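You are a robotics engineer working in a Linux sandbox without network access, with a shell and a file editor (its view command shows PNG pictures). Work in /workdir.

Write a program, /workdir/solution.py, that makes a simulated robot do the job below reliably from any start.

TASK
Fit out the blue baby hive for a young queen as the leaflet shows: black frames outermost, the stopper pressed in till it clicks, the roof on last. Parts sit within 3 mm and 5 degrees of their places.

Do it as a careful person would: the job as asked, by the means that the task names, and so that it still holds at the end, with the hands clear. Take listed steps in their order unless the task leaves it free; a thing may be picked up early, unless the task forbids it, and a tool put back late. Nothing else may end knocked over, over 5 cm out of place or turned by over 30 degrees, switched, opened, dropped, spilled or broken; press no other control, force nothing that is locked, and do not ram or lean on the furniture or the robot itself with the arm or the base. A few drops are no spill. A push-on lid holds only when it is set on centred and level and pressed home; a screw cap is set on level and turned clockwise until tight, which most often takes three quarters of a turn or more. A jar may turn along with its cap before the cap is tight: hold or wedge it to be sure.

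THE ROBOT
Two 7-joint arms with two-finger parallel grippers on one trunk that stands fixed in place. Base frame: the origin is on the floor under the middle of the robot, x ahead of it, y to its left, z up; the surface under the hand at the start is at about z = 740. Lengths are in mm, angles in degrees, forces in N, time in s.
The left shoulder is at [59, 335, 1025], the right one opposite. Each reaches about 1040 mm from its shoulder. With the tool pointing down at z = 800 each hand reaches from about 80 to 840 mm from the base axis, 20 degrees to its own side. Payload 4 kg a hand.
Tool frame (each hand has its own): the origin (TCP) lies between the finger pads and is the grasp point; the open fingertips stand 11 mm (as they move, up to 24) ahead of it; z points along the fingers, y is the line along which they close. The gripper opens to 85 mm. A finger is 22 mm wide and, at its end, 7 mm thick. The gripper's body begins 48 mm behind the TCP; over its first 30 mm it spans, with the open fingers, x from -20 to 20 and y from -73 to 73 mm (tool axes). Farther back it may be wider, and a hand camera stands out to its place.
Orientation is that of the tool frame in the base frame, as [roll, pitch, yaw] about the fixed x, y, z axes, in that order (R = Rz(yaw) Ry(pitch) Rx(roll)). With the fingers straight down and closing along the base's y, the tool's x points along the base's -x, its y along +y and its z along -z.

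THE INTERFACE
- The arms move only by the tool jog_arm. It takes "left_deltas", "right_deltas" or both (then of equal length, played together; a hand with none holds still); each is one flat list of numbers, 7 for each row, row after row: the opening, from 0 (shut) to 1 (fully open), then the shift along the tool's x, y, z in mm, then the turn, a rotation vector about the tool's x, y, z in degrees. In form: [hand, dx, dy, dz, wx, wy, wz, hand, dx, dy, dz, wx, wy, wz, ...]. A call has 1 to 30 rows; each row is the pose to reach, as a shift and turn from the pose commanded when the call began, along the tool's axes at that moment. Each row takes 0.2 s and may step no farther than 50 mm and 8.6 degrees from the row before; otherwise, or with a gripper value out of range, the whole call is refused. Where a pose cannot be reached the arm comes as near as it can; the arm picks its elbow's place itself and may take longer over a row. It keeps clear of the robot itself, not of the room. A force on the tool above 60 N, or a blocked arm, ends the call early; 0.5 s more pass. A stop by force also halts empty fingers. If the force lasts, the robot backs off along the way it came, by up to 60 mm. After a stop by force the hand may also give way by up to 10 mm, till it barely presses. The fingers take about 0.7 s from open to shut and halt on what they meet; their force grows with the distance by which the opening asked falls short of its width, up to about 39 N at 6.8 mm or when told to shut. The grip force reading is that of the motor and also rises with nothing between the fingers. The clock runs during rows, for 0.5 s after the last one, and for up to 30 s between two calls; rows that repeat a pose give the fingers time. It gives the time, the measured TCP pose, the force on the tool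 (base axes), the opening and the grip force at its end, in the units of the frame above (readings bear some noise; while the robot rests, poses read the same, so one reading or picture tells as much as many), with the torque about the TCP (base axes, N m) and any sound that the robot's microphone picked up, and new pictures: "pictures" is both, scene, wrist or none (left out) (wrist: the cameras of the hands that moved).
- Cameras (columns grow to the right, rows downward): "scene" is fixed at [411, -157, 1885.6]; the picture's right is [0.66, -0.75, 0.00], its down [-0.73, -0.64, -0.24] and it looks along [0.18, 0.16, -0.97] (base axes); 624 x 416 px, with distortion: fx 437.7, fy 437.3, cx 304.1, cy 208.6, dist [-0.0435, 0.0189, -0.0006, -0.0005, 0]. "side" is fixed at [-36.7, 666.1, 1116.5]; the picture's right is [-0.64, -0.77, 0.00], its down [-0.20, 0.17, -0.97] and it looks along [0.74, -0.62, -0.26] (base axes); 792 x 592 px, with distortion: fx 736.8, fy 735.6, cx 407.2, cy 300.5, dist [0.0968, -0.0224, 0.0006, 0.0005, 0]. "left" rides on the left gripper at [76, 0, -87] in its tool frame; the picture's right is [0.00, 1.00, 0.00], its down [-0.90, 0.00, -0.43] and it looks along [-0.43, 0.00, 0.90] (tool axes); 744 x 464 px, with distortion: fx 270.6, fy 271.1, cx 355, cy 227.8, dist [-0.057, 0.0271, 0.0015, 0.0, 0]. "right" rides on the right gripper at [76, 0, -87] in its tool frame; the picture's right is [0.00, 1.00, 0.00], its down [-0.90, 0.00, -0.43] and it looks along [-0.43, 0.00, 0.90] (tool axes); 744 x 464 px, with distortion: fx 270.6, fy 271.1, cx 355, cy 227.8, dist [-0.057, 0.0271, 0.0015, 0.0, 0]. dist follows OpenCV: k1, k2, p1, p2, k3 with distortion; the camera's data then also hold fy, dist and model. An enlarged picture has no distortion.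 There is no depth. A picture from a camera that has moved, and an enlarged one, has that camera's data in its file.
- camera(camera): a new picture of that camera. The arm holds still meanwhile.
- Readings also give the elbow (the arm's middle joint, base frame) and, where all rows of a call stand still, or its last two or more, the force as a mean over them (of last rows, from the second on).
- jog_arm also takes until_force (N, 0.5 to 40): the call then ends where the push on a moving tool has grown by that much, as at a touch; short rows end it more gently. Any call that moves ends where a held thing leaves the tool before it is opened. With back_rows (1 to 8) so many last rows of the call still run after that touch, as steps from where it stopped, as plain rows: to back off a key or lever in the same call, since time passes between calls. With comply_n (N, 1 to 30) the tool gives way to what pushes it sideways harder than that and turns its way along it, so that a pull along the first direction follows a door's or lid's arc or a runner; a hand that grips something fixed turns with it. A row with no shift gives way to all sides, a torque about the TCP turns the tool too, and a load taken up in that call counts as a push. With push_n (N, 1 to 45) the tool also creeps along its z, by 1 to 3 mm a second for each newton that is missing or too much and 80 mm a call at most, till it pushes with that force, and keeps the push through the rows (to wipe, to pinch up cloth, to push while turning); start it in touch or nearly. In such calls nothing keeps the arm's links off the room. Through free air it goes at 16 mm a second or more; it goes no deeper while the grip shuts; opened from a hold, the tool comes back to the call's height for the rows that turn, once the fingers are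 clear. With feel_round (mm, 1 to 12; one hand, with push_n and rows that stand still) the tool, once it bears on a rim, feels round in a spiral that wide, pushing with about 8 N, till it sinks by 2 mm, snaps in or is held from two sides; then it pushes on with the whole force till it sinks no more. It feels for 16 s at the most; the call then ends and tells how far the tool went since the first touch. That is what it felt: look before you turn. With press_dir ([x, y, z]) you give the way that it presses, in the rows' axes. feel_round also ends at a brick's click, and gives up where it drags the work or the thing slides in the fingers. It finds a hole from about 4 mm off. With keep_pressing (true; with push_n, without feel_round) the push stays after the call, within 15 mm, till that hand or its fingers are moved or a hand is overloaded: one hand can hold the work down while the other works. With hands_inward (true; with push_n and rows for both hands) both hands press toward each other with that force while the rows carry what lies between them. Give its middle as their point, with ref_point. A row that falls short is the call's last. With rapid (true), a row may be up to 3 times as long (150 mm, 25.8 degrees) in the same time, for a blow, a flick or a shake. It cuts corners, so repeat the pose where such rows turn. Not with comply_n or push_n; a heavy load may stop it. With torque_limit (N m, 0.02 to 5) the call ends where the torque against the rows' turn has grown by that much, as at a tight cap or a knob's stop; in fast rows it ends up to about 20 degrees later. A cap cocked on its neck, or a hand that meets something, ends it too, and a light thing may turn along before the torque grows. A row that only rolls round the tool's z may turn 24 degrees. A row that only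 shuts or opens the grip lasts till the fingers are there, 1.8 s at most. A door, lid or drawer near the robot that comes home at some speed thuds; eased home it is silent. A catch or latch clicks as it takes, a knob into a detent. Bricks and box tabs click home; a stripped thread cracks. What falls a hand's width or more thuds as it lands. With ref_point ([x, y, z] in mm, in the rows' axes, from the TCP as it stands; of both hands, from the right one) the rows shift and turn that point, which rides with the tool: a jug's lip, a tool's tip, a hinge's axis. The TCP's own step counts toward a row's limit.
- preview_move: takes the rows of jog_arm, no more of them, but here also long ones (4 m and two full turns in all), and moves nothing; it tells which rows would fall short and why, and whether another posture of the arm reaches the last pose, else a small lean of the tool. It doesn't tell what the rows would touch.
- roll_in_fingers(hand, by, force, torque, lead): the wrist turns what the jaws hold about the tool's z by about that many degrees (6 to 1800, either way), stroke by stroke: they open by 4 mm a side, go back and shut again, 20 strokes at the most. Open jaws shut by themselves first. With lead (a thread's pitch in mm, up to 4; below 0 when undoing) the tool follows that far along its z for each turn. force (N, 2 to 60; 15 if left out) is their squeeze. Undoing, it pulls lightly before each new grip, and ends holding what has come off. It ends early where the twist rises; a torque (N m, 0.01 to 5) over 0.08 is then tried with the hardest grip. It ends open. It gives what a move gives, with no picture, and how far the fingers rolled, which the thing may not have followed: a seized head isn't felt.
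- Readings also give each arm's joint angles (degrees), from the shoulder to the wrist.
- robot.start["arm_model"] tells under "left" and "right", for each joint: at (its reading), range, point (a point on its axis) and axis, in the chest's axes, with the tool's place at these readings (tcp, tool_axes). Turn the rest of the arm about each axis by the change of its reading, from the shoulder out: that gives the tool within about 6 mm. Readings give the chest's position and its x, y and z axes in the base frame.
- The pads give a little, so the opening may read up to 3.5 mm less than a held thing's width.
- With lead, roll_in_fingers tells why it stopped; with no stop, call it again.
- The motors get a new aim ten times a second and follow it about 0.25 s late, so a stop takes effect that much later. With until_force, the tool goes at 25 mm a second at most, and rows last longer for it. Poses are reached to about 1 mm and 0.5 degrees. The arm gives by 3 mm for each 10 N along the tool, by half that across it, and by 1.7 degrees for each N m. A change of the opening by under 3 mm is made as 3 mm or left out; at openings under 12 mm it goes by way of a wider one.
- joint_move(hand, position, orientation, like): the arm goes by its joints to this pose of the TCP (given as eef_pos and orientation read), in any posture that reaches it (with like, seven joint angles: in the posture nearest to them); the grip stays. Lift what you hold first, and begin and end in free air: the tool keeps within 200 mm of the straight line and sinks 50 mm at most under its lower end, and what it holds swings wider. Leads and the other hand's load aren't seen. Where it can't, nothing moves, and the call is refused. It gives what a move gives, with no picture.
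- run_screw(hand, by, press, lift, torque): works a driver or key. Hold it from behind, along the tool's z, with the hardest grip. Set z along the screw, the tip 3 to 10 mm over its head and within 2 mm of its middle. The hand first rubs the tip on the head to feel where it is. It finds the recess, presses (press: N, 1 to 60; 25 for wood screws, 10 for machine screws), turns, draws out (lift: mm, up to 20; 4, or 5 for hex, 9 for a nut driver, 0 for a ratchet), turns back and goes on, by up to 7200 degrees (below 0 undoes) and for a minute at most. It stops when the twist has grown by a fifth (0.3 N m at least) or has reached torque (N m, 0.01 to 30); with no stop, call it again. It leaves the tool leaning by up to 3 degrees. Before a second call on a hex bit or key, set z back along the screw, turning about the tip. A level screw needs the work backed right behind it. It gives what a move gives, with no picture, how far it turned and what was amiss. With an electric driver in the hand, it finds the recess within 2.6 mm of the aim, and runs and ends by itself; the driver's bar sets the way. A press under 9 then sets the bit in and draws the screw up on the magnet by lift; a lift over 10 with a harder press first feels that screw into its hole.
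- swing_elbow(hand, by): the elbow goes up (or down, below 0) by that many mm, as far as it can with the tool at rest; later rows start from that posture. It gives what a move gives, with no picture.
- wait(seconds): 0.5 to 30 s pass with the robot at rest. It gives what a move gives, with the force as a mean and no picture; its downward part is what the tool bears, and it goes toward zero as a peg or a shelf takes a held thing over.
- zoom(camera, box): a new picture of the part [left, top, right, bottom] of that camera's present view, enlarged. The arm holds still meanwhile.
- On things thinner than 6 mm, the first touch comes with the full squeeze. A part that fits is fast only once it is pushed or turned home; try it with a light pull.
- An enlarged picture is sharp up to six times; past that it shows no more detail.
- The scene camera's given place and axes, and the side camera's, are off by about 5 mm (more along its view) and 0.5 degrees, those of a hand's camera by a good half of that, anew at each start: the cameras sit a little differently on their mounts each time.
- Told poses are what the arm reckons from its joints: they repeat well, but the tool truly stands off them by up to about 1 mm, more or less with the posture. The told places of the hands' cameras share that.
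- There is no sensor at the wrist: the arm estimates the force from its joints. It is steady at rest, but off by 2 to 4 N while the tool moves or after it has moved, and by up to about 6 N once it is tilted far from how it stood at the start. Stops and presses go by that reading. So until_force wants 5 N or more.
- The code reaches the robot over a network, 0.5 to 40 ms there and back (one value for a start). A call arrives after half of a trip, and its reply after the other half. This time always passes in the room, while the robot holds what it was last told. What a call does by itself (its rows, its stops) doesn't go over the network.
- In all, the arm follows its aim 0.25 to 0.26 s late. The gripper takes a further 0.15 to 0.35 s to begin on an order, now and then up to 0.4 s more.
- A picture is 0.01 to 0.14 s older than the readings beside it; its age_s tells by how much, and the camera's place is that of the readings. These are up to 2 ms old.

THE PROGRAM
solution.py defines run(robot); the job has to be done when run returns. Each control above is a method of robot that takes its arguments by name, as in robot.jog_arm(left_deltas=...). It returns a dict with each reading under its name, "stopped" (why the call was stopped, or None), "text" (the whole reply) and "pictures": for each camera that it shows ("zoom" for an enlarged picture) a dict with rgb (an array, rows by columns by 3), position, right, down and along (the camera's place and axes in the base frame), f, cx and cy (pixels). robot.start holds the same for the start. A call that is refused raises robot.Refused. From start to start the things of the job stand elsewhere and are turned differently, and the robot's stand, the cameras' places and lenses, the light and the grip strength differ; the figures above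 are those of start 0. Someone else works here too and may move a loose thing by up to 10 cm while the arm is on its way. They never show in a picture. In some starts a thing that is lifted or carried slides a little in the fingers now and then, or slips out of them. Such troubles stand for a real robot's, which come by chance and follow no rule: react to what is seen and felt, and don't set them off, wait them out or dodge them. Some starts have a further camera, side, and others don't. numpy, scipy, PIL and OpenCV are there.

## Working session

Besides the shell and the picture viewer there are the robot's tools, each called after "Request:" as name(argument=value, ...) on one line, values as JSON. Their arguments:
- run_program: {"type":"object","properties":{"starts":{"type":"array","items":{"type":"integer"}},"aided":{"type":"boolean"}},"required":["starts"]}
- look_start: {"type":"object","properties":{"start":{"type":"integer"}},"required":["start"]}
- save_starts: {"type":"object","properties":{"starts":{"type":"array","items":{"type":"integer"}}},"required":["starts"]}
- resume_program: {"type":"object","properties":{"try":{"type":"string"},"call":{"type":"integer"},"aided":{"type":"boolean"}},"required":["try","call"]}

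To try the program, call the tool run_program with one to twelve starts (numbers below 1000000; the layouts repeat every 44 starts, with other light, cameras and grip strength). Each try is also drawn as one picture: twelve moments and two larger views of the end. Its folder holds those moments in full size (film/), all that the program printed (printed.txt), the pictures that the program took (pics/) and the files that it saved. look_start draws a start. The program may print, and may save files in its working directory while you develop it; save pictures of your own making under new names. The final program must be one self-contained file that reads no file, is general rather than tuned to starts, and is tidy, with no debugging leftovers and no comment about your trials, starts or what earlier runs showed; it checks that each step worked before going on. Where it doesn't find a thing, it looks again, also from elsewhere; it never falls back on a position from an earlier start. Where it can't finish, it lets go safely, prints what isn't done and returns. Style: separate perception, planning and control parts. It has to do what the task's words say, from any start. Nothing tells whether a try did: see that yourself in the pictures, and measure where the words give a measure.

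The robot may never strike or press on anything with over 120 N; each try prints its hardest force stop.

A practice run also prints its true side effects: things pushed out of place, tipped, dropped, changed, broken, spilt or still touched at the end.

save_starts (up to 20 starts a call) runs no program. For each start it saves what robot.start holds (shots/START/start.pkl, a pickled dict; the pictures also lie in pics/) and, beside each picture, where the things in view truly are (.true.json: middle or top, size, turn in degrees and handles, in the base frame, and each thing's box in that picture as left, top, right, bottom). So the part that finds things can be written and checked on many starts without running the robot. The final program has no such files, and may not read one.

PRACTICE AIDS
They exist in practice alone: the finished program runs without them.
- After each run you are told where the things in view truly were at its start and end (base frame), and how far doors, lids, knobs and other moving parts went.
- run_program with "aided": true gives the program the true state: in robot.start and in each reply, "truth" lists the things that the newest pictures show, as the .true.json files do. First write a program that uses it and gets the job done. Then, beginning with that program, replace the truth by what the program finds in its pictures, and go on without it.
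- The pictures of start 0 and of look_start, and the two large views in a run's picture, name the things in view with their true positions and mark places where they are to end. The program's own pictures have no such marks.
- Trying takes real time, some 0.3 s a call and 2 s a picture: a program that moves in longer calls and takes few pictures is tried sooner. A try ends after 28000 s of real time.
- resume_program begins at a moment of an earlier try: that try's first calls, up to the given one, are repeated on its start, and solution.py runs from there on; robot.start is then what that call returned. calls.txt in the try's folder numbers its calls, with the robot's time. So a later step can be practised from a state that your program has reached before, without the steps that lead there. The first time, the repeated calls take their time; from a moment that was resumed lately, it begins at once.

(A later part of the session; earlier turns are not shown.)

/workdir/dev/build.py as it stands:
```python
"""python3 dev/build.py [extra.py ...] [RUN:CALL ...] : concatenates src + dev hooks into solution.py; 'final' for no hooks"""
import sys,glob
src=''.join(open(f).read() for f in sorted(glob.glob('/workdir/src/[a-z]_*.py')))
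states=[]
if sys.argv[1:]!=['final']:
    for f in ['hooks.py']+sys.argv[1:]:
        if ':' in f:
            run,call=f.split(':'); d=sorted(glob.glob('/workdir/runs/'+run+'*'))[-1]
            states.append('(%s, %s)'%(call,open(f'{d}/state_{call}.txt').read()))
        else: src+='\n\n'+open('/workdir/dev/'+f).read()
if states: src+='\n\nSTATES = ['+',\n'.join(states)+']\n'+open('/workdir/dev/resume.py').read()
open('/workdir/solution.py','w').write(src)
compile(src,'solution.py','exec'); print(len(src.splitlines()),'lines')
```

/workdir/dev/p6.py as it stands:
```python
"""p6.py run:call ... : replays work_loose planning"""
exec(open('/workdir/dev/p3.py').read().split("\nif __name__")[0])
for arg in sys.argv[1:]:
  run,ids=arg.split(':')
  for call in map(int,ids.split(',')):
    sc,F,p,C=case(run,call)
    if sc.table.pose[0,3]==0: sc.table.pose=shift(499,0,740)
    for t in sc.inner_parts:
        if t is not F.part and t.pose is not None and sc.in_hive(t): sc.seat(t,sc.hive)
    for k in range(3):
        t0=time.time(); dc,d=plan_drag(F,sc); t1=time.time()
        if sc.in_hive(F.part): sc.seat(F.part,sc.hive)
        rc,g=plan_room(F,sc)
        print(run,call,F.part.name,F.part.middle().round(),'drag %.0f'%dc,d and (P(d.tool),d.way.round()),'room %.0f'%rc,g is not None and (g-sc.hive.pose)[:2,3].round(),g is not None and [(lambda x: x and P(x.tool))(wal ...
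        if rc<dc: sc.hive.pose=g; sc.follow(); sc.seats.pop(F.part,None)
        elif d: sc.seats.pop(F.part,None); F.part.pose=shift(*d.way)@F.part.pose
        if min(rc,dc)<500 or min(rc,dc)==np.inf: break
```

```bash
cd /workdir && cat src/j_job.py
```

```text
# ======================================================================
# The job
# ======================================================================

ATTEMPTS = 5
TOLERANCE, NEARLY = (3.0, 5.0), (8.0, 12.0)
DITHER = ((0, 0), (0, 0.7), (0, -0.7), (0.8, 0), (-0.8, 0), (0, 1.4), (0, -1.4), (1.5, 0), (-1.5, 0))
DRAG_FORCE = 8.0
PRESSES = (20, 30, 40, 45)
SEARCH_PLACES = ((0, 0, 0), (0, 0, 35), (0, 130, 0), (0, -130, 0), (110, 0, 0), (-110, 0, 0))


def around(point, reach):
    return (point[0] - reach, point[0] + reach), (point[1] - reach, point[1] + reach)


def cube(middle, half):
    return middle + np.array(list(product(both(half), repeat=3)))


class Job:
    def __init__(self, robot):
        readings = dict(robot.start)
        self.robot = robot
        self.left, self.right = (Arm(robot, readings, hand, self.skyline) for hand in ("left", "right"))
        self.left.partner, self.right.partner = self.right, self.left
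        self.worker = self.left
        self.scene = Scene()
        self.steps = leaflet(self.scene)
        self.done = []
        self.hive_origin = None
        self.taken_from = None
        self.strays = set()

    def skyline(self):
        return self.scene.skyline([self.left.load, self.right.load])

    def usual_arm(self, part):
        return self.right if part in self.scene.top_parts else self.left

    def put_to_work(self, chain):
        """Makes the arm with this chain the worker."""
        if self.worker.chain is not chain:
            self.park(self.worker)
            self.worker = self.worker.partner
        return self.worker

    def open_steps(self):
        return [step for step in self.steps if step not in self.done]

    # ---------------------------------------------------------------- finding things

    def park(self, arm):
        if gap(arm.aim, arm.home)[0] > 5:
            arm.travel(arm.home)

    def overview(self, arm, spot, turned_by=0.0):
        """Two views of the table round a spot, from places side by side."""
        spot = np.r_[spot[:2], TABLE_Z + 40]
        middle = arm.viewpoint(spot, 350, arm.bearing(spot) / 2 + turned_by, 10)
        corners = spot + np.array(list(product(both(170), both(200), (-40, 60))))
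        views = []
        for aside in both(70 * arm.side):
            arm.travel(middle @ shift(y=aside))
            views.append(arm.look(corners))
        return views

    def views_round(self, arm, spot, half):
        """Views of a cube round a spot from the left, from above, from the right and from the front."""
        views = []
        for turned_by, elevation in ((-55, 35), (0, 0), (55, 35), (0, 40)):
            distance = (self.skyline() + 130 - spot[2]) / np.cos(np.radians(elevation))
            arm.travel(arm.viewpoint(spot, max(distance, 200), arm.bearing(spot) + turned_by, elevation))
            views.append(arm.look(cube(spot, half)))
        return views

    def find(self, arm, things, spot, spread=STANDING, places=SEARCH_PLACES):
        """Searches for upright things round a spot, then from elsewhere; returns those not found."""
        missing = list(things)
        for x, y, turned_by in places:
            if missing:
                middle = np.add(spot[:2], (x, y))
                views = self.overview(arm, middle, arm.side * turned_by)
                missing = [thing for thing in missing
                           if not self.scene.search(views, thing, around(middle, 220), spread)]
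        return missing

    def find_hive(self, arm, spot, spread=STANDING):
        if self.find(arm, [self.scene.hive], spot, spread):
            raise Trouble("the hive was not found")

    def locate(self, part):
        """Finds a lost part however it lies: round where it was last seen, then farther off."""
        scene = self.scene
        self.strays.add(part)
        for x, y, _ in SEARCH_PLACES if scene.palettes[part.shape] else ():
            last = scene.last_seen[part]
            spot = np.r_[last.middle()[:2] + (x, y), TABLE_Z + 50]
            arm = self.usual_arm(part)
            arm = arm.partner if (spot[1] - scene.hive.middle()[1]) * arm.side < -90 else arm
            self.put_to_work(arm.chain)
            self.park(arm.partner)
            arm.set_opening(FULL_OPENING)
            views = self.views_round(arm, spot, 150)
            for base in (scene.hive, scene.board):
                if base.pose is not None:
                    scene.track(views, base, NUDGED, SHOVED)
            places = [step.target() for step in self.steps if step.part is part and step.base.pose is not None]
            low, high = spot + [(-200, -200, -50), (200, 200, 150)]
            likely = scene.hunt_fallen(views, part, low, high, [scene.landing(last), *places])
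            if not likely or likely[0][1].edges < 0.4:
                continue
            middle, half = likely[0][0].middle(), part.shape.radius
            views = self.views_round(arm, middle, half)
            likely = scene.hunt_fallen(views, part, middle - half, middle + half,
                                       [trial.pose for trial, _ in likely[:3]] + places)
            if likely and likely[0][1].proves:
                part.pose = likely[0][0].pose
                return
        raise Trouble(f"the {part.name} was not found")

    def find_table_edge(self, y):
        """Measures the table's front edge beside a place."""
        arm = self.put_to_work((self.left if y > -100 else self.right).chain)
        front = min(thing.box()[:, 0].min() for thing in self.scene.known())
        self.park(arm.partner)
        arm.set_opening(FULL_OPENING)
        for aside in (0, 100, -100):
            spot = front, y + aside
            if self.scene.find_table_edge(self.overview(arm, spot), spot):
                return
        raise Trouble("the table's edge was not found")

    def calibrate(self, arm):
        """Finds how the hand's camera sits on its mount, from several views of the hive."""
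        hive = self.scene.hive
        for _ in range(ATTEMPTS):
            sightings = []
            for heading, elevation, distance in ((-55, 40, 300), (-20, 12, 230), (15, 45, 280), (-10, 25, 340)):
                arm.travel(arm.viewpoint(hive.points((0, 0, 90)), distance, arm.side * heading, elevation))
                view = arm.look(hive.box(8))
                if not self.scene.confirm([view], hive, ROUGHLY):
                    self.find_hive(arm, hive.middle(), ROUGHLY)
                    break
                sightings.append((view.told, inv(view.pose) @ hive.pose))
            else:
                arm.mount = mount_error(sightings, hive)
                return
        raise Trouble("the hive could not be measured")

    def take_stock(self, arm, spot, places=SEARCH_PLACES):
        """Finds all the parts that this hand has yet to fit."""
        scene = self.scene
        loose = [step.part for step in self.open_steps() if self.usual_arm(step.part) is arm]
        parts = [part for part in scene.inner_parts + scene.top_parts if part in loose]
        things = [scene.board] * (arm is self.left) + parts
        for thing in things:
            scene.lose(thing)
        for thing in self.find(arm, things, spot, places=places):
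            if thing in parts:
                self.locate(thing)
        for part in parts:
            if part.symmetry < 360:
                part.face(yaw_of(scene.hive.pose))
        fondants = [fondant for fondant in scene.fondants if fondant in parts]
        nearest_first = sorted((fondant.pose for fondant in fondants), key=lambda found: found[0, 3])
        for fondant, found in zip(fondants, nearest_first):
            fondant.pose = found

    def survey(self):
        hive = self.scene.hive
        for arm in (self.left, self.right):
            arm.set_opening(FULL_OPENING)
            arm.swing(arm.home)
        self.find_hive(self.right, (700, 0), ROUGHLY)
        self.calibrate(self.right)
        self.take_stock(self.right, (680, hive.middle()[1] - 350))
        self.park(self.right)
        self.calibrate(self.left)
        self.take_stock(self.left, (670, hive.middle()[1] + 320))
        self.hive_origin = hive.pose

    def sight(self, arm, thing, tool):
        """Measures a thing from round a grasp, a fallen one from all sides; tells if it is still there."""
        arm.set_opening(FULL_OPENING)
        if lean_of(thing.pose) < 8 and (thing.pose @ tool)[2, 0] > 0:
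            views = []
            for aside in (80.0 * arm.side, 0.0):
                arm.travel(arm.raised(shift(z=40) @ thing.pose @ tool) @ shift(y=aside))
                views.append(arm.look(thing.box(20)))
                if not self.scene.confirm(views, thing):
                    break
            else:
                return True
        return thing in self.strays and self.scene.confirm_fallen(
            self.views_round(arm, thing.middle(), thing.shape.radius), thing)

    # ---------------------------------------------------------------- keeping the hive within reach

    def find_hive_again(self, arm):
        hive = self.scene.hive
        self.park(arm.partner)
        self.find_hive(arm, hive.middle())
        self.hive_origin = hive.pose

    def slide_hive(self, plan):
        """Slides the open hive by its end walls till it stands about as planned; tells if it moved."""
        scene, hive, start = self.scene, self.scene.hive, self.scene.hive.pose
        for _ in range(0 if scene.cover in scene.seats else ATTEMPTS):
            goal = plan()
            grips = {arm: wall_grip(scene, arm.chain, arm.side, goal) for arm in (self.left, self.right)}
            travels = {arm: gap(goal @ grip.tool, hive.pose @ grip.tool)[0]
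                       for arm, grip in grips.items() if grip and not arm.load}
            arm = max(travels, key=travels.get, default=None)
            if travels.get(arm, 0) < (12 if near_origin(hive, self.hive_origin) else 6):
                break
            self.park(arm.partner)
            if not self.sight(arm, hive, grips[arm].tool):
                self.find_hive_again(arm)
                continue
            arm.slide(hive, grips[arm], goal)
            arm.set_opening(FULL_OPENING)
            if not scene.confirm([arm.look()], hive, SHOVED):
                self.find_hive(arm, hive.middle())
        return gap(start, hive.pose)[0] > 10

    def draw_hive_near(self):
        """Brings the hive to where, close to its origin, all places are within easiest reach."""
        steps = self.open_steps()
        chains = [self.usual_arm(step.part).chain for step in steps]
        self.slide_hive(lambda: plan_hive_pose(self.scene, steps, chains, self.hive_origin))

    def keep_hive_near(self, step):
        """Draws the hive near again if it has strayed or, before it is covered, for the roof's sake."""
        roof_too_far = step.part is self.scene.cover and out_of_reach(self.right.chain, self.steps[-1])
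        if roof_too_far or not near_origin(self.scene.hive, self.hive_origin):
            self.draw_hive_near()

    def look_together(self, arm, own, points):
        """Adds the idle hand's view to a hand's own views and measures the hive in them."""
        watcher = arm.partner
        watching = watcher.look(points)
        watching.pose = watcher.bias @ watching.pose
        change = self.scene.register(own, watching)
        if change is None:
            raise HiveMoved("the hive is not where it was")
        watcher.bias, watching.pose = change @ watcher.bias, change @ watching.pose
        return own + [watching]

    def post(self, arm):
        """Brings the idle hand to where it sees the hive from the side."""
        hive, watcher = self.scene.hive, arm.partner
        heading = yaw_of(hive.pose) + 90 - watcher.side * 63
        target = watcher.viewpoint(hive.points((-20 * watcher.side, 0, 120)), 360, heading, 58)
        distance, angle = gap(watcher.aim, target)
        if distance > 25 or angle > 8:
            watcher.set_opening(FULL_OPENING)
            watcher.travel(target)
            if not arm.load:
                arm.travel(arm.viewpoint(hive.points((0, 0, RIM_Z)), 220, yaw_of(hive.pose) + 90, 15))
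                self.look_together(arm, [arm.look(hive.box(10))], hive.box(25))

    def at_hive(self, step, action=None):
        """Posts the idle hand and does an action at the hive; starts anew if the hive has been moved."""
        arm = self.worker
        for _ in range(ATTEMPTS):
            try:
                self.post(arm)
                return action and action(step)
            except HiveMoved:
                arm.rise()
                self.find_hive_again(arm.partner)
                self.draw_hive_near()
        raise Trouble("the hive could not be kept in sight")

    # ---------------------------------------------------------------- picking up

    def pick(self, fetching):
        """Takes up a part with the hand and by the grip that suit the way it lies; tells if it did.

        A part that has fallen into its place stays there if no hand can get at it.
        """
        part, misses = fetching.part, 0
        for _ in range(2 * ATTEMPTS):
            pick = fetching.pick(Surroundings.within(self.scene, part))
            if pick is None and fetching.step.within(NEARLY):
                return False
            if part in self.strays and (pick is None or misses > 1):
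                if not self.work_loose(fetching) and pick is None:
                    raise Trouble(f"the {part.name} lies out of the hands' reach")
                misses = 0
            elif pick and self.sight(self.put_to_work(pick.chain), part, pick.tool(np.eye(4))):
                fetching.failed.append(pick.tool(part.pose))
                if self.take_up(self.worker, part, pick):
                    return True
                misses += 1
            self.look_again(part)
        raise Trouble(f"the {part.name} could not be picked up")

    def take_up(self, arm, part, pick):
        """Goes in, grips a part and lifts it a little; draws back and says so if that fails."""
        tool = pick.tool(part.pose)
        arm.set_opening(pick.opening)
        over = arm.raised(pick.entry @ tool)
        if gap(arm.aim, over)[1] > 1 or gap(arm.aim, over)[0] > 45:
            arm.travel(over)
        way_in = [tool] if np.allclose(pick.entry, np.eye(4)) else [pick.entry @ tool, tool]
        if arm.move(*way_in, touch=TOUCH) and arm.take(part, pick):
            self.scene.seats.pop(part, None)
            self.taken_from = part.pose
            arm.move(pick.exit @ tool, shift(z=25) @ pick.exit @ tool, step=10)
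            return True
        arm.move(pick.entry @ arm.aim, step=10)
        arm.rise()
        return False

    def work_loose(self, fetching):
        """Makes a part easier to get at, by sliding the hive or by dragging it; tells if it did."""
        part, scene = fetching.part, self.scene
        self.find_table_edge(part.middle()[1])
        scene.seats.pop(part, None)
        drag_cost, drag = plan_drag(fetching, scene)
        if scene.in_hive(part):
            scene.seat(part, scene.hive)
        slide_cost, goal = plan_room(fetching, scene)
        if slide_cost < drag_cost and self.slide_hive(lambda: goal):
            return True
        if drag is None:
            return False
        arm, force = self.put_to_work(drag.chain), DRAG_FORCE / (2 if fetching.soft else 1)
        self.park(arm.partner)
        arm.set_opening(0)
        if arm.travel(shift(z=6) @ drag.tool):
            arm.press_down(force)
            arm.press_down(force, drag.way)
            part.pose = shift(*drag.way) @ part.pose
        arm.rise()
        return True

    def look_again(self, part):
        """Searches for a part that is not where it was: first with those that stood by it, then alone."""
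        arm, scene = self.usual_arm(part), self.scene
        if part in self.strays or part in scene.seats:
            scene.lose(part)
            self.locate(part)
        else:
            self.strays.add(part)
            loose = [step.part.middle() for step in self.open_steps() if self.usual_arm(step.part) is arm]
            self.take_stock(self.put_to_work(arm.chain), np.median(loose, axis=0), SEARCH_PLACES[:2])

    def measure_load(self, arm, views):
        """Fits the part that an arm holds; tells whether the views show it in the fingers."""
        part, grip = arm.load, arm.grip
        part.pose = arm.pose @ grip.centred(arm.hold)
        if not self.scene.track(views, part, grip.play(2, 2), grip.play(6, 8), grip.play(10, 16)):
            return False
        if part.symmetry < 1:
            part.face(yaw_of(arm.pose @ arm.hold))
        arm.hold = inv(arm.pose) @ part.pose
        return True

    def meet(self, pick):
        """Holds the part out to the idle hand, which measures it from two places before its grip."""
        giver, taker, part = self.worker, self.worker.partner, self.worker.load
        tools = {giver: inv(giver.hold), taker: pick.twin @ pick.grip.tool}
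        meeting = meeting_pose(tools[self.left], tools[self.right], part.shape.centre,
                               self.skyline() + max(part.shape.radius, 60) + 90)
        self.park(taker)
        taker.set_opening(FULL_OPENING)
        giver.travel(shift(y=150 * giver.side) @ meeting @ tools[giver])
        taker.travel(shift(y=120 * taker.side, z=50) @ meeting @ tools[taker] @ shift(z=-130))
        giver.move(meeting @ tools[giver], step=30)
        views = [taker.look(part.box(25))]
        taker.move(meeting @ tools[taker] @ shift(z=-90), touch=TOUCH)
        views.append(taker.look(part.box(25)))
        if self.measure_load(giver, views):
            return True
        middle, half = giver.pose[:3, 3], 2 * part.shape.radius
        for trial, proof in self.scene.hunt(views, part, middle - half, middle + half, [part.pose])[:1]:
            if proof.proves:
                giver.hold = inv(giver.pose) @ trial.pose
        return False

    def hand_over(self, fetching):
        """Passes the part to the other hand, which takes it by a better grip."""
        giver, taker, part = self.worker, self.worker.partner, fetching.part
        giver.move(giver.raised(giver.aim), step=15)
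        self.measure_load(giver, [giver.look(part.box(25))])
        for _ in range(ATTEMPTS):
            held = replace(giver.grip, tool=inv(giver.hold))
            pick = next(filter(None, (fetching.next_pass(giver.chain, held, room) for room in HAND_ROOMS)), None)
            if pick is None:
                break
            grip = pick.grip.twinned(pick.twin)
            if self.meet(pick) and hands_fit(replace(giver.grip, tool=inv(giver.hold)), grip, 2):
                taker.set_opening(grip.approach_opening)
                tool = part.pose @ grip.tool
                if taker.move(tool @ shift(z=-40), tool, touch=TOUCH) and taker.take(part, pick):
                    giver.let_go(giver.grip.approach_opening)
                    self.worker = taker
            for arm in (giver, taker) if self.worker is taker else (taker, giver):
                if not arm.load:
                    arm.move(arm.aim @ shift(z=-90), step=15)
                arm.move(shift(y=150 * arm.side) @ arm.aim, step=30)
            if self.worker is taker:
                return self.park(giver)
        raise Trouble(f"the {part.name} could not be passed to the other hand")

    def fetch(self, step):
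        """Gets the step's part into a hand, by a grip that can set it in place; tells if it did."""
        arm = self.usual_arm(step.part)
        fetching = Fetching(step, (arm.chain, arm.partner.chain))
        if not self.pick(fetching):
            return False
        for _ in range(ATTEMPTS):
            if self.worker.grip in step.grips:
                return True
            self.hand_over(fetching)
        raise Trouble(f"the {step.part.name} could not be turned upright")

    # ---------------------------------------------------------------- putting in place

    def sense(self, step):
        """Measures the held part and what takes it, with the cameras of both hands."""
        arm, part, scene = self.worker, step.part, self.scene
        points = np.r_[part.box(10), scene.hive.box()]
        views = self.look_together(arm, [arm.look(points)], points)
        if step.base is not scene.hive:
            scene.track(views, step.base, NUDGED, least=0.7)
        if not self.measure_load(arm, views):
            raise Trouble(f"the {part.name} is not where it was in the fingers")

    def align(self, step, gate):
        arm = self.worker
        for _ in range(4):
            self.sense(step)
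            distance, angle = gap(step.part.pose, step.target(gate))
            arm.move(arm.tool_for(step.target(gate)), step=10, touch=TOUCH)
            if distance < (5 if gate == step.gates[0] else 2) and angle < 2:
                return
        if distance > 20:
            raise Trouble(f"the {step.part.name} could not be brought over its place")

    def lower(self, step, drop):
        """Lowers the part to a height over its place, trying again beside it wherever it catches."""
        arm, gate, touch = self.worker, step.gates[-1], TOUCH
        for x, y in DITHER:
            way = (gate[0] + x, gate[1] + y, gate[2]), (x, y, drop or -1.0)
            arm.move(*(arm.tool_for(step.target(offset)) for offset in way), step=10, touch=touch)
            if arm.grip.soft:
                self.sense(step)
            height = (inv(step.target()) @ step.part.pose)[2, 3]
            if height < drop + 2.5:
                return
            gate = (*gate[:2], min(height + 6, step.gates[-1][2]))
            touch = TOUCH if arm.grip.soft else FIRM_TOUCH
            arm.move(shift(z=4) @ arm.aim, step=10)
            arm.move(arm.tool_for(step.target(gate)), step=10, touch=TOUCH)
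            self.align(step, gate)
        raise Trouble(f"the {step.part.name} does not go into its place")

    def place(self, step):
        """Sets the held part in its place and lets it go as low as the fingers can reach."""
        arm, part, grip, scene = self.worker, step.part, self.worker.grip, self.scene
        arm.travel(arm.tool_for(step.target(step.gates[0])))
        self.align(step, step.gates[0])
        for gate in step.gates[1:]:
            arm.move(arm.tool_for(step.target(gate)), step=10, touch=TOUCH)
            self.align(step, gate)
        drop = release_height(arm.tool_for(step.target()), (grip.width, grip.release_opening),
                              scene.others(part))
        self.lower(step, drop)
        arm.let_go(grip.release_opening)
        arm.rise()

    def press_home(self, step):
        """Presses on the stopper with the shut fingers, ever harder, till it clicks."""
        arm, part = self.worker, step.part
        pushes = top_grips((0, 0, part.shape.high[2]), 0, (20, 10, 30, 40))
        tool = part.pose @ easiest_grip(arm.chain, pushes, [shift(z=8) @ part.pose], []).tool
        arm.set_opening(0)
        arm.travel(shift(z=8) @ tool)
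        arm.move(shift(z=-3) @ tool, step=5, touch=TOUCH)
        clicked = any(arm.press_down(force) for force in PRESSES)
        arm.rise()
        return clicked

    def inspect(self, step):
        """Looks for a part in or just over its place; tells whether it is there."""
        arm, part, scene = self.worker, step.part, self.scene
        placed = part.at(step.target())
        top = placed.points(part.shape.centre * (1, 1, 0) + part.shape.high * UP)
        middle = arm.viewpoint(top, 200, yaw_of(placed.pose @ step.grips[0].tool), 15)
        arm.set_opening(FULL_OPENING)
        views = []
        for aside in both(40 * arm.side):
            arm.travel(middle @ shift(y=aside))
            views.append(arm.look(np.r_[placed.box(20), scene.hive.box()]))
        part.pose = placed.pose
        views = self.look_together(arm, views, scene.hive.box(25))
        if step.base is not scene.hive:
            scene.remeasure(views, step.base)
        if not scene.settle(views, part, step.target(), np.arange(0, step.gates[-1][2], 6)):
            scene.lose(part)
            return False
        if part.symmetry < 360:
            part.face(yaw_of(step.target()))
        scene.seat(part, step.base)
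        return True

    def true_up_feeder(self, block):
        """Slides the feeder back by its handle if a block has jolted it; tells if the block is still seen."""
        scene, feeder = self.scene, self.scene.feeder
        step = next(each for each in self.steps if each.part is feeder)
        for _ in range(3):
            goal = plan_feeder_pose(step, [each for each in self.steps if each.part in scene.riders(feeder)])
            if goal is None:
                break
            arm = self.put_to_work(self.usual_arm(feeder).chain)
            grip = easiest_grip(arm.chain, step.grips, [feeder.pose], scene.others(feeder))
            arm.travel(arm.raised(feeder.pose @ grip.tool))
            arm.slide(feeder, grip, goal)
            scene.seat(feeder, scene.hive)
            if not self.at_hive(block, self.inspect):
                return False
        if not step.within(TOLERANCE):
            raise Trouble("the feeder could not be brought back to its place")
        return True

    def sits(self, step):
        """Checks that a part is in its place, and its base too; presses the stopper till it clicks.

        The roof, once it is down round the hive, is held in its place by its rim.
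        """
        if not (self.at_hive(step, self.inspect) and step.within(np.add(TOLERANCE, 1))):
            return False
        if step.base is self.scene.feeder:
            return self.true_up_feeder(step)
        if step.part is self.scene.stopper:
            if not (self.press_home(step) and self.at_hive(step, self.inspect)):
                self.scene.lose(step.part)
                return False
        return step.part is self.scene.roof or step.within(TOLERANCE)

    def fit_part(self, step):
        part = step.part
        self.worker = self.usual_arm(part)
        self.at_hive(step)
        for _ in range(ATTEMPTS):
            try:
                if part.pose is None:
                    self.locate(part)
                if self.fetch(step):
                    self.at_hive(step, self.place)
                if self.sits(step):
                    self.done.append(step)
                    return
            except Slipped as slip:
                print(slip)
                self.scene.lose(part)
                self.worker.rise()
            except Trouble as trouble:
                if not self.worker.load:
                    raise
                print(trouble)
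                self.put_down(self.worker)
                self.scene.lose(part)
        raise Trouble(f"the {part.name} does not sit in its place")

    def put_down(self, arm):
        """Sets what a hand holds down where it was taken from."""
        arm.rise()
        spot = self.taken_from
        if gap(arm.load.pose, spot)[1] > 60:
            spot = pose(arm.load.pose[:3, :3], spot[:3, 3])
        arm.travel(arm.raised(arm.tool_for(spot)))
        arm.move(arm.tool_for(spot), touch=TOUCH)
        arm.let_go(arm.width + 8)
        arm.rise()

    def withdraw(self):
        """Puts down whatever a hand still holds and takes both hands away."""
        for arm in (self.left, self.right):
            try:
                if arm.load:
                    self.put_down(arm)
                self.park(arm)
            except (Trouble, self.robot.Refused) as trouble:
                print(f"The {arm.hand} hand could not be put away: {trouble}")

    def run(self):
        try:
            self.survey()
            self.draw_hive_near()
            for step in self.open_steps():
                self.keep_hive_near(step)
                self.fit_part(step)
            print("Done: the hive is fitted out.")
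        except (Trouble, self.robot.Refused) as trouble:
            names = ", ".join(step.part.name for step in self.open_steps())
            print(f"Not done: {names}. Stopped because {trouble}.")
        self.withdraw()


def run(robot):
    Job(robot).run()
```

```bash
cd /workdir && cat src/i_control.py src/f_scene.py
```

```text
# ======================================================================
# Control
# ======================================================================

MOST_ROWS = 30
SIGHT_TILT = 15.0
LIGHT_GRIP = 1.8
TOUCH, FIRM_TOUCH = 6.0, 9.0


class Trouble(Exception):
    """Something keeps a step from being finished."""


class Slipped(Trouble):
    """A part has left the fingers."""


class HiveMoved(Trouble):
    """The hive is not where it was."""


def eased_path(start, end, step):
    """Poses from start to end, slow at both ends, no more than a step (mm) apart."""
    distance, angle = gap(start, end)
    count = int(np.ceil(1.6 * max(distance / step, angle / min(8.0, step / 4), 0.5)))
    twist = to_twist(inv(start) @ end)
    shares = (1 - np.cos(np.pi * np.arange(1, count + 1) / count)) / 2
    return [start @ from_twist(share * twist) for share in shares] + [end]


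class Arm:
    """One arm with its gripper and its camera."""

    def __init__(self, robot, readings, hand, skyline):
        self.robot, self.readings, self.hand, self.skyline = robot, readings, hand, skyline
        self.side = 1 if hand == "left" else -1
        chest = pose(nearest_rotation(np.transpose(readings["chest axes"])),
                     readings["chest position"])
        self.chain = Chain(readings["arm_model"][hand], chest)
        self.lens = readings["pictures"][hand]
        self.camera = inv(self.pose) @ camera_pose(self.lens)
        self.mount, self.bias = np.eye(4), np.eye(4)
        self.home = shift(500, 410 * self.side, 1150) @ tool_turn(0, 40)
        self.aim = self.pose
        self.opening = FULL_OPENING
        self.load, self.hold, self.grip = None, None, None
        self.heard = ""
        self.partner = None

    def read(self, name):
        return self.readings[f"{self.hand}_{name}"]

    @property
    def pose(self):
        rotation = Rotation.from_euler("xyz", self.read("orientation"), degrees=True)
        return pose(rotation.as_matrix(), self.read("eef_pos"))

    @property
    def width(self):
        return self.read("gripper_width")

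    def gripper(self):
        return gripper_at(self.pose, self.width)

    def grip_force(self):
        """The grip force; a light one as the mean of several readings."""
        forces = [self.read("gripper_force")]
        while len(forces) < 3 and np.mean(forces) < 2 * LIGHT_GRIP:
            self.readings.update(self.robot.wait(seconds=0.5))
            forces.append(self.read("gripper_force"))
        return np.mean(forces)

    def spans(self, width, slack=2.0):
        """Whether the jaws stand as they would on something that wide, or wider by the slack."""
        return max(0.3, width - 4.5) < self.width < width + slack

    def tool_for(self, target):
        """The pose of the tool that brings the load to a target."""
        return target @ inv(self.hold)

    def _note(self, reply):
        self.readings.update(reply)
        self.heard = str(reply.get("heard") or "")
        if self.load is None:
            return
        self.load.pose = self.pose @ self.hold
        pressing = self.read("gripper_force") > 0.6 or self.grip_force() > 0.4
        if not (pressing and self.spans(self.grip.width, FULL_OPENING)):
            part, self.load, self.aim = self.load, None, self.pose
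            raise Slipped(f"the {part.name} slipped out of the fingers")

    def _play(self, path, **options):
        """Plays poses as rows; tells whether all of them ran."""
        for first in range(0, len(path), MOST_ROWS):
            poses, back = path[first:first + MOST_ROWS], inv(self.aim)
            rows = [float(value) for target in poses
                    for value in (self.opening / FULL_OPENING, *to_twist(back @ target))]
            reply = self.robot.jog_arm(**{f"{self.hand}_deltas": rows}, **options)
            self.aim = poses[-1]
            self._note(reply)
            if reply["stopped"] or "out of reach" in reply["text"] or gap(self.pose, self.aim)[0] > 10:
                self.aim = self.pose
                return False
        return True

    def move(self, *targets, step=45.0, touch=None):
        """Goes straight to each target, or to a touch of that many newtons; tells if it arrived."""
        path = []
        for target in targets:
            path += eased_path(path[-1] if path else self.aim, target, step)
        ran = self._play(path, **({"until_force": touch} if touch else {}))
        distance, angle = gap(self.pose, targets[-1])
        return ran and distance < 3 and angle < 2

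    def press_down(self, force, way=None):
        """Presses straight down, at rest or along a way; tells whether something clicked."""
        path = [self.aim] * 10 if way is None else eased_path(self.aim, shift(*way) @ self.aim, 12)
        self._play(path, push_n=force, press_dir=(self.aim[:3, :3].T @ -UP).tolist())
        self.aim = self.pose
        return "snap" in self.heard or "click" in self.heard

    def set_opening(self, opening):
        opening = min(opening, FULL_OPENING)
        if opening != self.opening:
            self.opening = opening
            self._play([self.aim] * 3)

    def take(self, part, pick):
        """Shuts the fingers on a part and keeps track of it; tells whether they caught it."""
        grip, wide = pick.grip, self.opening
        for opening in grip.closings:
            self.set_opening(opening)
            if self.spans(grip.width, 8 if pick.skew else 3) and self.grip_force() > LIGHT_GRIP:
                part.pose = part.pose @ pick.twin
                self.load, self.grip = part, grip
                self.hold = grip.centred(inv(self.pose) @ part.pose)
                return True
            self.set_opening(wide)
        return False

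    def let_go(self, opening):
        self.load = None
        self.set_opening(opening)

    def slide(self, thing, grip, goal):
        """Takes hold of a standing thing from above, slides it to a pose and lets it go again."""
        self.set_opening(grip.approach_opening)
        if self.move(thing.pose @ grip.tool, touch=TOUCH):
            self.set_opening(0)
            if self.spans(grip.width):
                hold = grip.centred(inv(self.pose) @ thing.pose)
                self.move(goal @ inv(hold), step=8)
                for _ in range(6):
                    shortfall = (goal - self.pose @ hold)[:2, 3]
                    if not 0.6 < np.linalg.norm(shortfall) < 3:
                        break
                    self.move(shift(*(0.6 * shortfall)) @ self.aim)
                thing.pose = self.pose @ hold
            self.set_opening(grip.approach_opening)
        self.rise()

    def raised(self, tool, spare=0.0):
        """The pose over this one at which gripper and load pass over everything."""
        carried = [gripper_at(tool, self.width)]
        if self.load:
            carried.append(self.load.at(tool @ self.hold))
        return raised(self.chain, tool, carried, self.skyline() + spare)

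    def rise(self):
        """Goes gently up and out of everything."""
        self.move(self.raised(shift(z=40) @ self.aim), step=12)

    def _by_joints(self, target, posture=None):
        """Goes by the joints to a pose, in a posture with room to work; tells if there was a way."""
        angles = Rotation.from_matrix(target[:3, :3]).as_euler("xyz", degrees=True)
        posture = self.chain.solve(target) if posture is None else np.array(posture)
        try:
            reply = self.robot.joint_move(hand=self.hand, position=target[:3, 3].tolist(),
                                          orientation=angles.tolist(), like=posture.tolist())
        except self.robot.Refused:
            return False
        self._note(reply)
        self.aim = target if gap(self.pose, target)[0] < 2 else self.pose
        return True

    def swing(self, target):
        """Goes through free air: by the joints, else straight, and by way of home if the arm gets stuck."""
        if self._by_joints(target) or self._by_joints(target, self.read("joint angles")) or self.move(target):
            return
        if self.cramped() and self._by_joints(self.home) and not self._by_joints(target):
            self.move(target)

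    def cramped(self):
        """Whether a joint is near its end, or the shoulder of an empty arm has flipped over."""
        angles, (low, high) = np.array(self.read("joint angles")), self.chain.limits.T
        margins = np.delete(np.minimum(angles - low, high - angles), 3)
        return margins.min() < 12 or (angles[1] < 0 and not self.load)

    def travel(self, target):
        """Goes up, across and down to a target; tells if it arrived."""
        step = 30.0 if self.load else 45.0
        start, over = self.raised(self.aim), self.raised(target)
        if gap(start, over)[1] < 75:
            if self.move(start, over, step=step) and not self.cramped():
                return self.move(target, step=step)
        spare = 60 + (self.load.shape.radius if self.load else 0)
        self.move(self.raised(self.aim, spare), step=step)
        self.swing(self.raised(target, spare))
        return self.move(over, target, step=step)

    def viewpoint(self, target, distance, heading, elevation):
        """The tool's pose for a look at a point, past the fingers and within easy reach.

        The camera looks along the heading, about so many degrees off the vertical.
        """
        def looking(angle):
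            tool = tool_turn(heading, angle + SIGHT_TILT)
            ray = apply(tool_turn(heading, angle), UP)
            return shift(*(target - distance * ray - apply(tool, self.camera[:3, 3]))) @ tool

        tools = [looking(elevation + change) for change in sorted(range(-30, 41, 5), key=abs)]
        return self.raised(min(tools, key=lambda tool: strain(self.chain, [tool], spare=25)))

    def bearing(self, point):
        """The heading from the shoulder to a point."""
        x, y, _ = point - self.chain.shoulder
        return np.degrees(np.arctan2(y, x))

    def _frame(self, points):
        """The box in the camera's picture that holds the points."""
        size = np.array(self.lens["rgb"].shape[1::-1])
        if points is None:
            return [0, 0, *size.tolist()]
        local = apply(inv(self.pose @ self.camera), points)
        flat = local[:, :2] / np.maximum(local[:, 2:], 10.0)
        spread = np.minimum((flat ** 2).sum(1, keepdims=True), 3.0)
        first, second = self.lens["dist"][:2] if "dist" in self.lens else (0.0, 0.0)
        pixels = flat * (1 + first * spread + second * spread ** 2) * self.lens["f"]
        pixels = np.clip(pixels + (self.lens["cx"], self.lens["cy"]), 0, size)
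        low, high = pixels.min(0), pixels.max(0)
        half = size / 2 * np.clip(((high - low + 24) / size).max(), 0.2, 1.0)
        middle = np.clip((low + high) / 2, half, size - half)
        return np.rint(np.r_[middle - half, middle + half]).astype(int).tolist()

    def look(self, points=None):
        """A view that is enlarged to the points; without points, all that the camera shows."""
        reply = self.robot.zoom(camera=self.hand, box=self._frame(points))
        return View(reply["pictures"]["zoom"], self.mount, [self.gripper(), self.partner.gripper()])


class Scene:
    """The things of the job, and which of them rest on which."""

    def __init__(self):
        self.hive = Thing("hive", HIVE)
        self.board = Thing("comb board", COMB_BOARD)
        self.table = Thing("table", TABLE, shift(z=TABLE_Z))
        self.excluder = Thing("queen excluder", EXCLUDER, symmetry=180)
        self.feeder = Thing("feeder", FEEDER, symmetry=180)
        self.fondants = [Thing("fondant block", FONDANT, symmetry=180, reversible=True)
                         for _ in range(2)]
        self.black_frames = [Thing("black frame", BLACK_FRAME, symmetry=180) for _ in range(2)]
        self.comb_frames = [Thing("comb frame", COMB_FRAME, symmetry=180) for _ in range(3)]
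        self.entrance = Thing("entrance slide", ENTRANCE_SLIDE)
        self.vent = Thing("vent slide", VENT_SLIDE)
        self.cover = Thing("inner cover", COVER)
        self.stopper = Thing("stopper", STOPPER, symmetry=1e-3)
        self.roof = Thing("roof", ROOF, symmetry=180)
        self.inner_parts = [*self.black_frames, *self.comb_frames, self.excluder, self.feeder,
                            *self.fondants, self.entrance, self.vent]
        self.top_parts = [self.roof, self.cover, self.stopper]
        self.seats = {}
        self.last_seen = {}
        self.palettes = defaultdict(lambda: defaultdict(list))

    def known(self):
        things = [self.hive, self.board, *self.inner_parts, *self.top_parts]
        return [thing for thing in things if thing.pose is not None]

    def lose(self, thing):
        """Forgets a thing's pose, but not where to look for it."""
        if thing.pose is not None:
            self.last_seen[thing] = thing.at(thing.pose)
        self.seats.pop(thing, None)
        thing.pose = None

    def skyline(self, held):
        """The height above which a hand meets nothing; a lost part may lie on top of all others."""
        tops = [thing.box()[:, 2].max() for thing in self.known() if thing not in held]
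        lost = any(thing.pose is None for thing in self.last_seen if thing is not self.board)
        return max(tops + [TABLE_Z + RIM_Z]) + (100 if lost else 25)

    def learn(self, views, thing):
        """Notes the colours that a thing has in this light."""
        for colour, rgb, _ in face_colours(views, thing, self.known()):
            self.palettes[thing.shape][colour].append(colour_bins(rgb))

    def seat(self, part, base):
        self.seats[part] = base, inv(base.pose) @ part.pose

    def follow(self):
        """Takes the things that rest on others along with them."""
        for part, (base, relative) in self.seats.items():
            part.pose = base.pose @ relative

    def riders(self, base):
        direct = [part for part, (under, _) in self.seats.items() if under is base]
        return direct + [rider for part in direct for rider in self.riders(part)]

    def in_hive(self, part):
        return (abs(apply(inv(self.hive.pose), part.middle())[:2]) < HIVE.high[:2]).all()

    def holders(self, thing):
        """The poses in which the comb board's holders would keep a thing."""
        if self.board.pose is None:
            return []
        return [self.board.pose @ shift(*place) for place in HOLDERS.get(thing.shape, ())]

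    def others(self, thing):
        """All known things but this one and those that rest on it."""
        left_out = [thing] + self.riders(thing)
        return [other for other in self.known() if other not in left_out]

    def search(self, views, thing, region, spread=STANDING):
        """Looks for a thing that stands anywhere in a region; tells whether it was found."""
        others = self.others(thing)
        found = best_match(views, thing, self.holders(thing), others, spread)
        if found is None:
            heights = (0.0,) if thing in (self.hive, self.board) else (BOARD_THICKNESS, 0.0)
            spots = [spot for view in views for spot in candidates(
                view, thing.shape, shift(z=TABLE_Z + heights[0]), region, max(thing.symmetry, 1), 4)]
            flips = (0, 180) if thing.symmetry == 360 else (0,)
            guesses = [spot @ upright(0, 0, height - heights[0], flip)
                       for spot in spots for height in heights for flip in flips]
            found = best_match(views, thing, guesses, others, spread)
        if found is not None:
            thing.pose = found
            self.follow()
            self.learn(views, thing)
        return found is not None

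    def find_table_edge(self, views, spot):
        """Fits the table's front edge near a spot; tells whether it was found."""
        guesses = [shift(spot[0] + offset, spot[1], TABLE_Z) for offset in range(-80, 81, 20)]
        found = best_match(views, self.table, guesses, self.known(), TABLE_EDGE)
        if found is not None:
            self.table.pose = found
        return found is not None

    def landing(self, falling):
        """The pose at which a thing that falls straight down first meets something."""
        while headroom(falling, self.known()) > 3:
            falling = falling.at(shift(z=-3) @ falling.pose)
        return falling.pose

    def hunt(self, views, part, low, high, hints):
        """Poses in which a part may lie within a box, with their evidence, the best first.

        A round part shows which way up it lies only by how much edge it has in view.
        """
        others, length_weight = self.others(part), 0.9 if part.symmetry < 1 else 0.3
        hunt = Hunt(views, part, others, self.palettes[part.shape])

        def rated(guesses):
            for guess in guesses:
                trial = part.at(guess)
                proof = fit_loosely(views, trial, others)
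                sunk = np.clip(-1.5 - headroom(trial, others), 0, 8)
                merit = hunt.rate(trial) + 3 * proof.edges + length_weight * np.log1p(proof.length) - 0.05 * sunk
                trial.pose = resting(trial, others)
                if trial.middle()[0] < FARTHEST_X + 5 and not overlaps(trial, others):
                    yield -merit - 0.03 * trial.pose[2, 2], trial, proof

        ranking = sorted(rated([*hints, *hunt.guesses(low, high, hints)]), key=itemgetter(0))
        if ranking:
            ranking += rated(hunt.look_alikes(ranking[0][1]))
        return [(trial, proof) for _, trial, proof in sorted(ranking, key=itemgetter(0))]

    def hunt_fallen(self, views, part, low, high, hints):
        """Those of a hunt's poses in which the part rests on something."""
        return [(trial, proof) for trial, proof in self.hunt(views, part, low, high, hints)
                if headroom(trial, self.others(part)) < 22]

    def confirm(self, views, thing, spread=STANDING):
        """Fits a thing near its known pose; tells whether the last view shows it there."""
        known = thing.pose
        fit(views, thing, self.known(), spread)
        seen = evidence(views[-1:], thing, self.known()).confirms
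        if seen:
            self.learn(views[-1:], thing)
        else:
            thing.pose = known
        self.follow()
        return seen

    def confirm_fallen(self, views, part):
        """Fits a fallen part near its known pose; tells whether the views show it there."""
        trial, others = part.at(part.pose), self.others(part)
        seen = fit_loosely(views, trial, others).proves
        if seen:
            part.pose = resting(trial, others)
        return seen

    def track(self, views, thing, *spreads, least=0.0):
        """Fits a thing near its known pose, which stays if the views don't bear out a new one."""
        trial = thing.at(thing.pose)
        proof = fit(views, trial, [other for other in self.known() if other is not thing], *spreads)
        if not proof.confirms or proof.score < least:
            return False
        thing.pose = trial.pose
        if thing in self.seats:
            self.seat(thing, self.seats[thing][0])
        self.follow()
        return True

    def remeasure(self, views, base):
        """Fits a seated part that another may have jolted; by its edges, as it may stand in deep shade."""
        trial = base.at(base.pose)
        if fit(views, trial, [other for other in self.known() if other is not base], SEATED, JOLTED).edges > 0.5:
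            base.pose = trial.pose
            self.seat(base, self.hive)
            self.follow()

    def settle(self, views, part, place, heights):
        """Fits a part in its place or, if it clearly stands higher, there; tells if it was seen."""
        others, seated = self.others(part), part.at(place)
        proof = fit(views, seated, others, SEATED)
        found = best_match(views, part, [shift(z=height) @ place for height in heights], others, SETTLED)
        rival = 0.0 if found is None else evidence(views, part.at(found), others).edges
        if proof.confirms and proof.edges > rival - 0.07:
            found = seated.pose
        if found is not None:
            part.pose = found
        return found is not None

    def register(self, own, watching):
        """Finds the hive in a watching view and, if they show it well, in the working hand's own.

        The two arms reckon a little differently. Returns what takes the watcher's reckoning
        into the worker's, or None if the hive isn't seen.
        """
        if not self.track([watching], self.hive, NUDGED, SHOVED):
            return None
        watched = self.hive.pose
        if evidence(own, self.hive, self.known()).length > 900:
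            self.track(own, self.hive, (1.5, 1.5, 1.5, 0.15, 0.15, 0.3), least=0.45)
        return self.hive.pose @ inv(watched)
```

```bash
cd /workdir && ls runs | tail -40; timeout 550 python3 dev/p3.py 046_start225 046_start232 046_start240 035_start102
```

```text
038_start27
038_start28
038_start29
038_start30
038_start31
039_start154
039_start156
039_start157
039_start160
039_start161
039_start163
040_start154
040_start161
040_start96
041_start154
041_start161
041_start96
042_start135
042_start146
042_start154
042_start161
043_start135
043_start146
043_start154
043_start161
043_start203
043_start206
043_start209
043_start214
044_start214
045_start182
045_start192
045_start209
045_start214
045_start258
046_start221
046_start225
046_start232
046_start240
046_start247
start225 111 queen excluder inhive [-178.  -52.   16.] lean 90 -> None 1.2s
start225 154 queen excluder inhive [-149. -118.    2.] lean 90 -> None 1.3s
start225 196 queen excluder inhive [-144. -192.    3.] lean 90 -> L any w4.0 ax0 cost 9.7 skew0 open18 [454.9 50.2 742.9 | -90.2 -0.0 -42.5] 1.7s
start225 365 fondant block inhive [-457.  122.   43.] lean 2 -> None 1.5s
start225 458 comb frame inhive [-138.   16.   43.] lean 0 -> R any w10.6 ax2 cost 19.8 skew0 open25 [657.6 77.6 820.0 | 90.1 -0.3 82.8] 1.9s
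start225 673 entrance slide inhive [-414.  -40.   27.] lean 31 -> L own w12.0 ax0 cost 1.5 skew6 open44 [603.8 351.2 790.3 | 140.1 -52.4 27.6] 0.5s
start232 308 black frame inhive [-157.    8.   41.] lean 25 -> L any w7.0 ax1 cost 17.8 skew0 open21 [631.5 142.4 801.0 | 179.8 -50.0 -83.2] 1.7s
start240 125 feeder inhive [15.  4. 96.] lean 77 -> R any w30.0 ax0 cost 6.2 skew0 open44 [693.2 -48.6 879.7 | -161.5 -12.8 6.8] 1.2s
start102 250 black frame inhive [-152.  -15.   42.] lean 18 -> R any w18.0 ax0 cost 10.1 skew0 open32 [650.4 163.2 828.7 | 159.6 -28.3 19.8] 0.3s
start102 535 entrance slide inhive [  75. -142.   13.] lean 89 -> R any w12.0 ax2 cost 9.1 skew0 open26 [599.0 -62.1 770.0 | -178.6 -0.4 -28.7] 23.1s
start102 818 roof inhive [174.  27. 104.] lean 29 -> R own w18.0 ax1 cost 1.5 skew7 open50 [772.0 -186.0 876.7 | -139.0 -47.0 37.5] 0.4s
```

```bash
cd /workdir && timeout 550 python3 dev/p6.py 046_start225:111,154 043_start154:568; python3 dev/build.py final; cp solution.py dev/final_b.py; cp -r src src_v9; python3 dev/lint.py 2>&1 | tail; cat dev/err.py
```

```text
046_start225 111 queen excluder [664. 136. 756.] drag inf None room 896 [-110.  -30.] ['[-121.0 -7.0 123.5 | 180.0 -40.0 90.0]', '[121.0 -7.0 123.5 | 180.0 -40.0 90.0]'] 3s 4s
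046_start225 111 queen excluder [664. 136. 756.] drag 1000 ('[667.5 135.2 784.7 | 180.0 -10.0 -45.0]', array([  0., -15.,   0.])) room inf False False 3s 0s
046_start225 111 queen excluder [664. 121. 756.] drag 74 ('[667.5 120.2 784.7 | 180.0 -10.0 -45.0]', array([-105.,  -15.,    0.])) room inf False False 4s 0s
046_start225 154 queen excluder [593.  73. 742.] drag 81 ('[586.8 76.0 770.7 | 180.0 -30.0 0.0]', array([-74., -15.,   0.])) room inf False False 24s 3s
043_start154 568 stopper [ 633. -151.  756.] drag 45 ('[621.2 -151.9 795.8 | 180.0 -50.0 0.0]', array([-74., -75.,   0.])) room inf False False 9s 0s
2758 lines
unused top ['run']
unused attrs []
2758 lines; >100: 102 >110: 18 >120: 0 max 118
"""err.py run... : errors of the parts in the hive frame from the last truths (aided runs); or - to parse pasted lines"""
import sys,re,glob,pickle,numpy as np
PL={'queen excluder':[(74.2,0,58)],'feeder':[(99.5,0,58)],'fondant block':[(99.5,22,49.5),(99.5,-22,49.5)],'entrance slide':[(-59,-76.4,39)],'vent slide':[(59,-76.4,39)],
 'foundation frame':[(-95,0,64.3),(49,0,64.3)],'comb frame':[(-59,0,64.3),(-23,0,64.3),(13,0,64.3)],'inner cover':[(0,0,117.8)],'hive roof':[(0,0,132)],'feed hole stopper':[(94,0,116.5)]}
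def report(tag,T):
    h=[t for t in T if t[0]=='baby hive'][0]; best=None
    for dy in np.arange(-.5,.51,.1):
        a=np.radians(h[2]+dy); R=np.array([[np.cos(a),np.sin(a),0],[-np.sin(a),np.cos(a),0],[0,0,1]]); out=[]
        for n,c,yaw,*tilt in T:
            if n in PL:
                p=R@(np.array(c)-(h[1][0],h[1][1],740))+(0,-11,0); e=min((p-q for q in PL[n]),key=np.linalg.norm)
                per=360 if n in('entrance slide','vent slide','inner cover') else 180
                out.append((n,e,0 if 'stopper' in n else (yaw-h[2]-dy+per/2)%per-per/2,tilt[0] if tilt else 0))
        s=sum(o[1]@o[1] for o in out)
        if best is None or s<best[0]: best=(s,out)
    out=best[1]; w=sorted(out,key=lambda o:-np.linalg.norm(o[1]))
    print(tag,len(out),'parts; worst',' | '.join('%s %.1f %s'%(o[0].split()[0],np.linalg.norm(o[1]),o[1].round(1)) for o in w[:3]),'| angle max %.1f tilt %s'%(max(abs(o[2]) for o in out),max(o[3] for o in out)))
    return out
if sys.argv[1]=='-':
    for line in sys.stdin:
        if 'middle' in line: report(line[:6],[(m[1].strip(),eval(m[2]),float(m[3])) for m in re.finditer(r'([a-z ]+) middle (\[.*?\]), turned (-?[\d.]+)',line)])
else:
  allo=[]
  for pat in sys.argv[1:]:
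    for d in sorted(glob.glob('/workdir/runs/'+pat)):
        last={}
        with open(d+'/views.pkl','rb') as f:
            while True:
                try: r=pickle.load(f)
                except EOFError: break
                for n in {t['name'] for t in r['truth'] or []}:
                    L=[t for t in r['truth'] if t['name']==n]
                    if len(L)>=len(PL.get(n,[0])): last[n]=L
        allo+=report(d[-8:],[(t['name'],t['centre'],t['yaw'],t['tilt']) for L in last.values() for t in L])
  for n in PL:
    e=np.array([o[1] for o in allo if o[0]==n]); print(n.ljust(18),e.mean(0).round(1),e.std(0).round(1),'max %.1f'%np.linalg.norm(e,axis=1).max())
```

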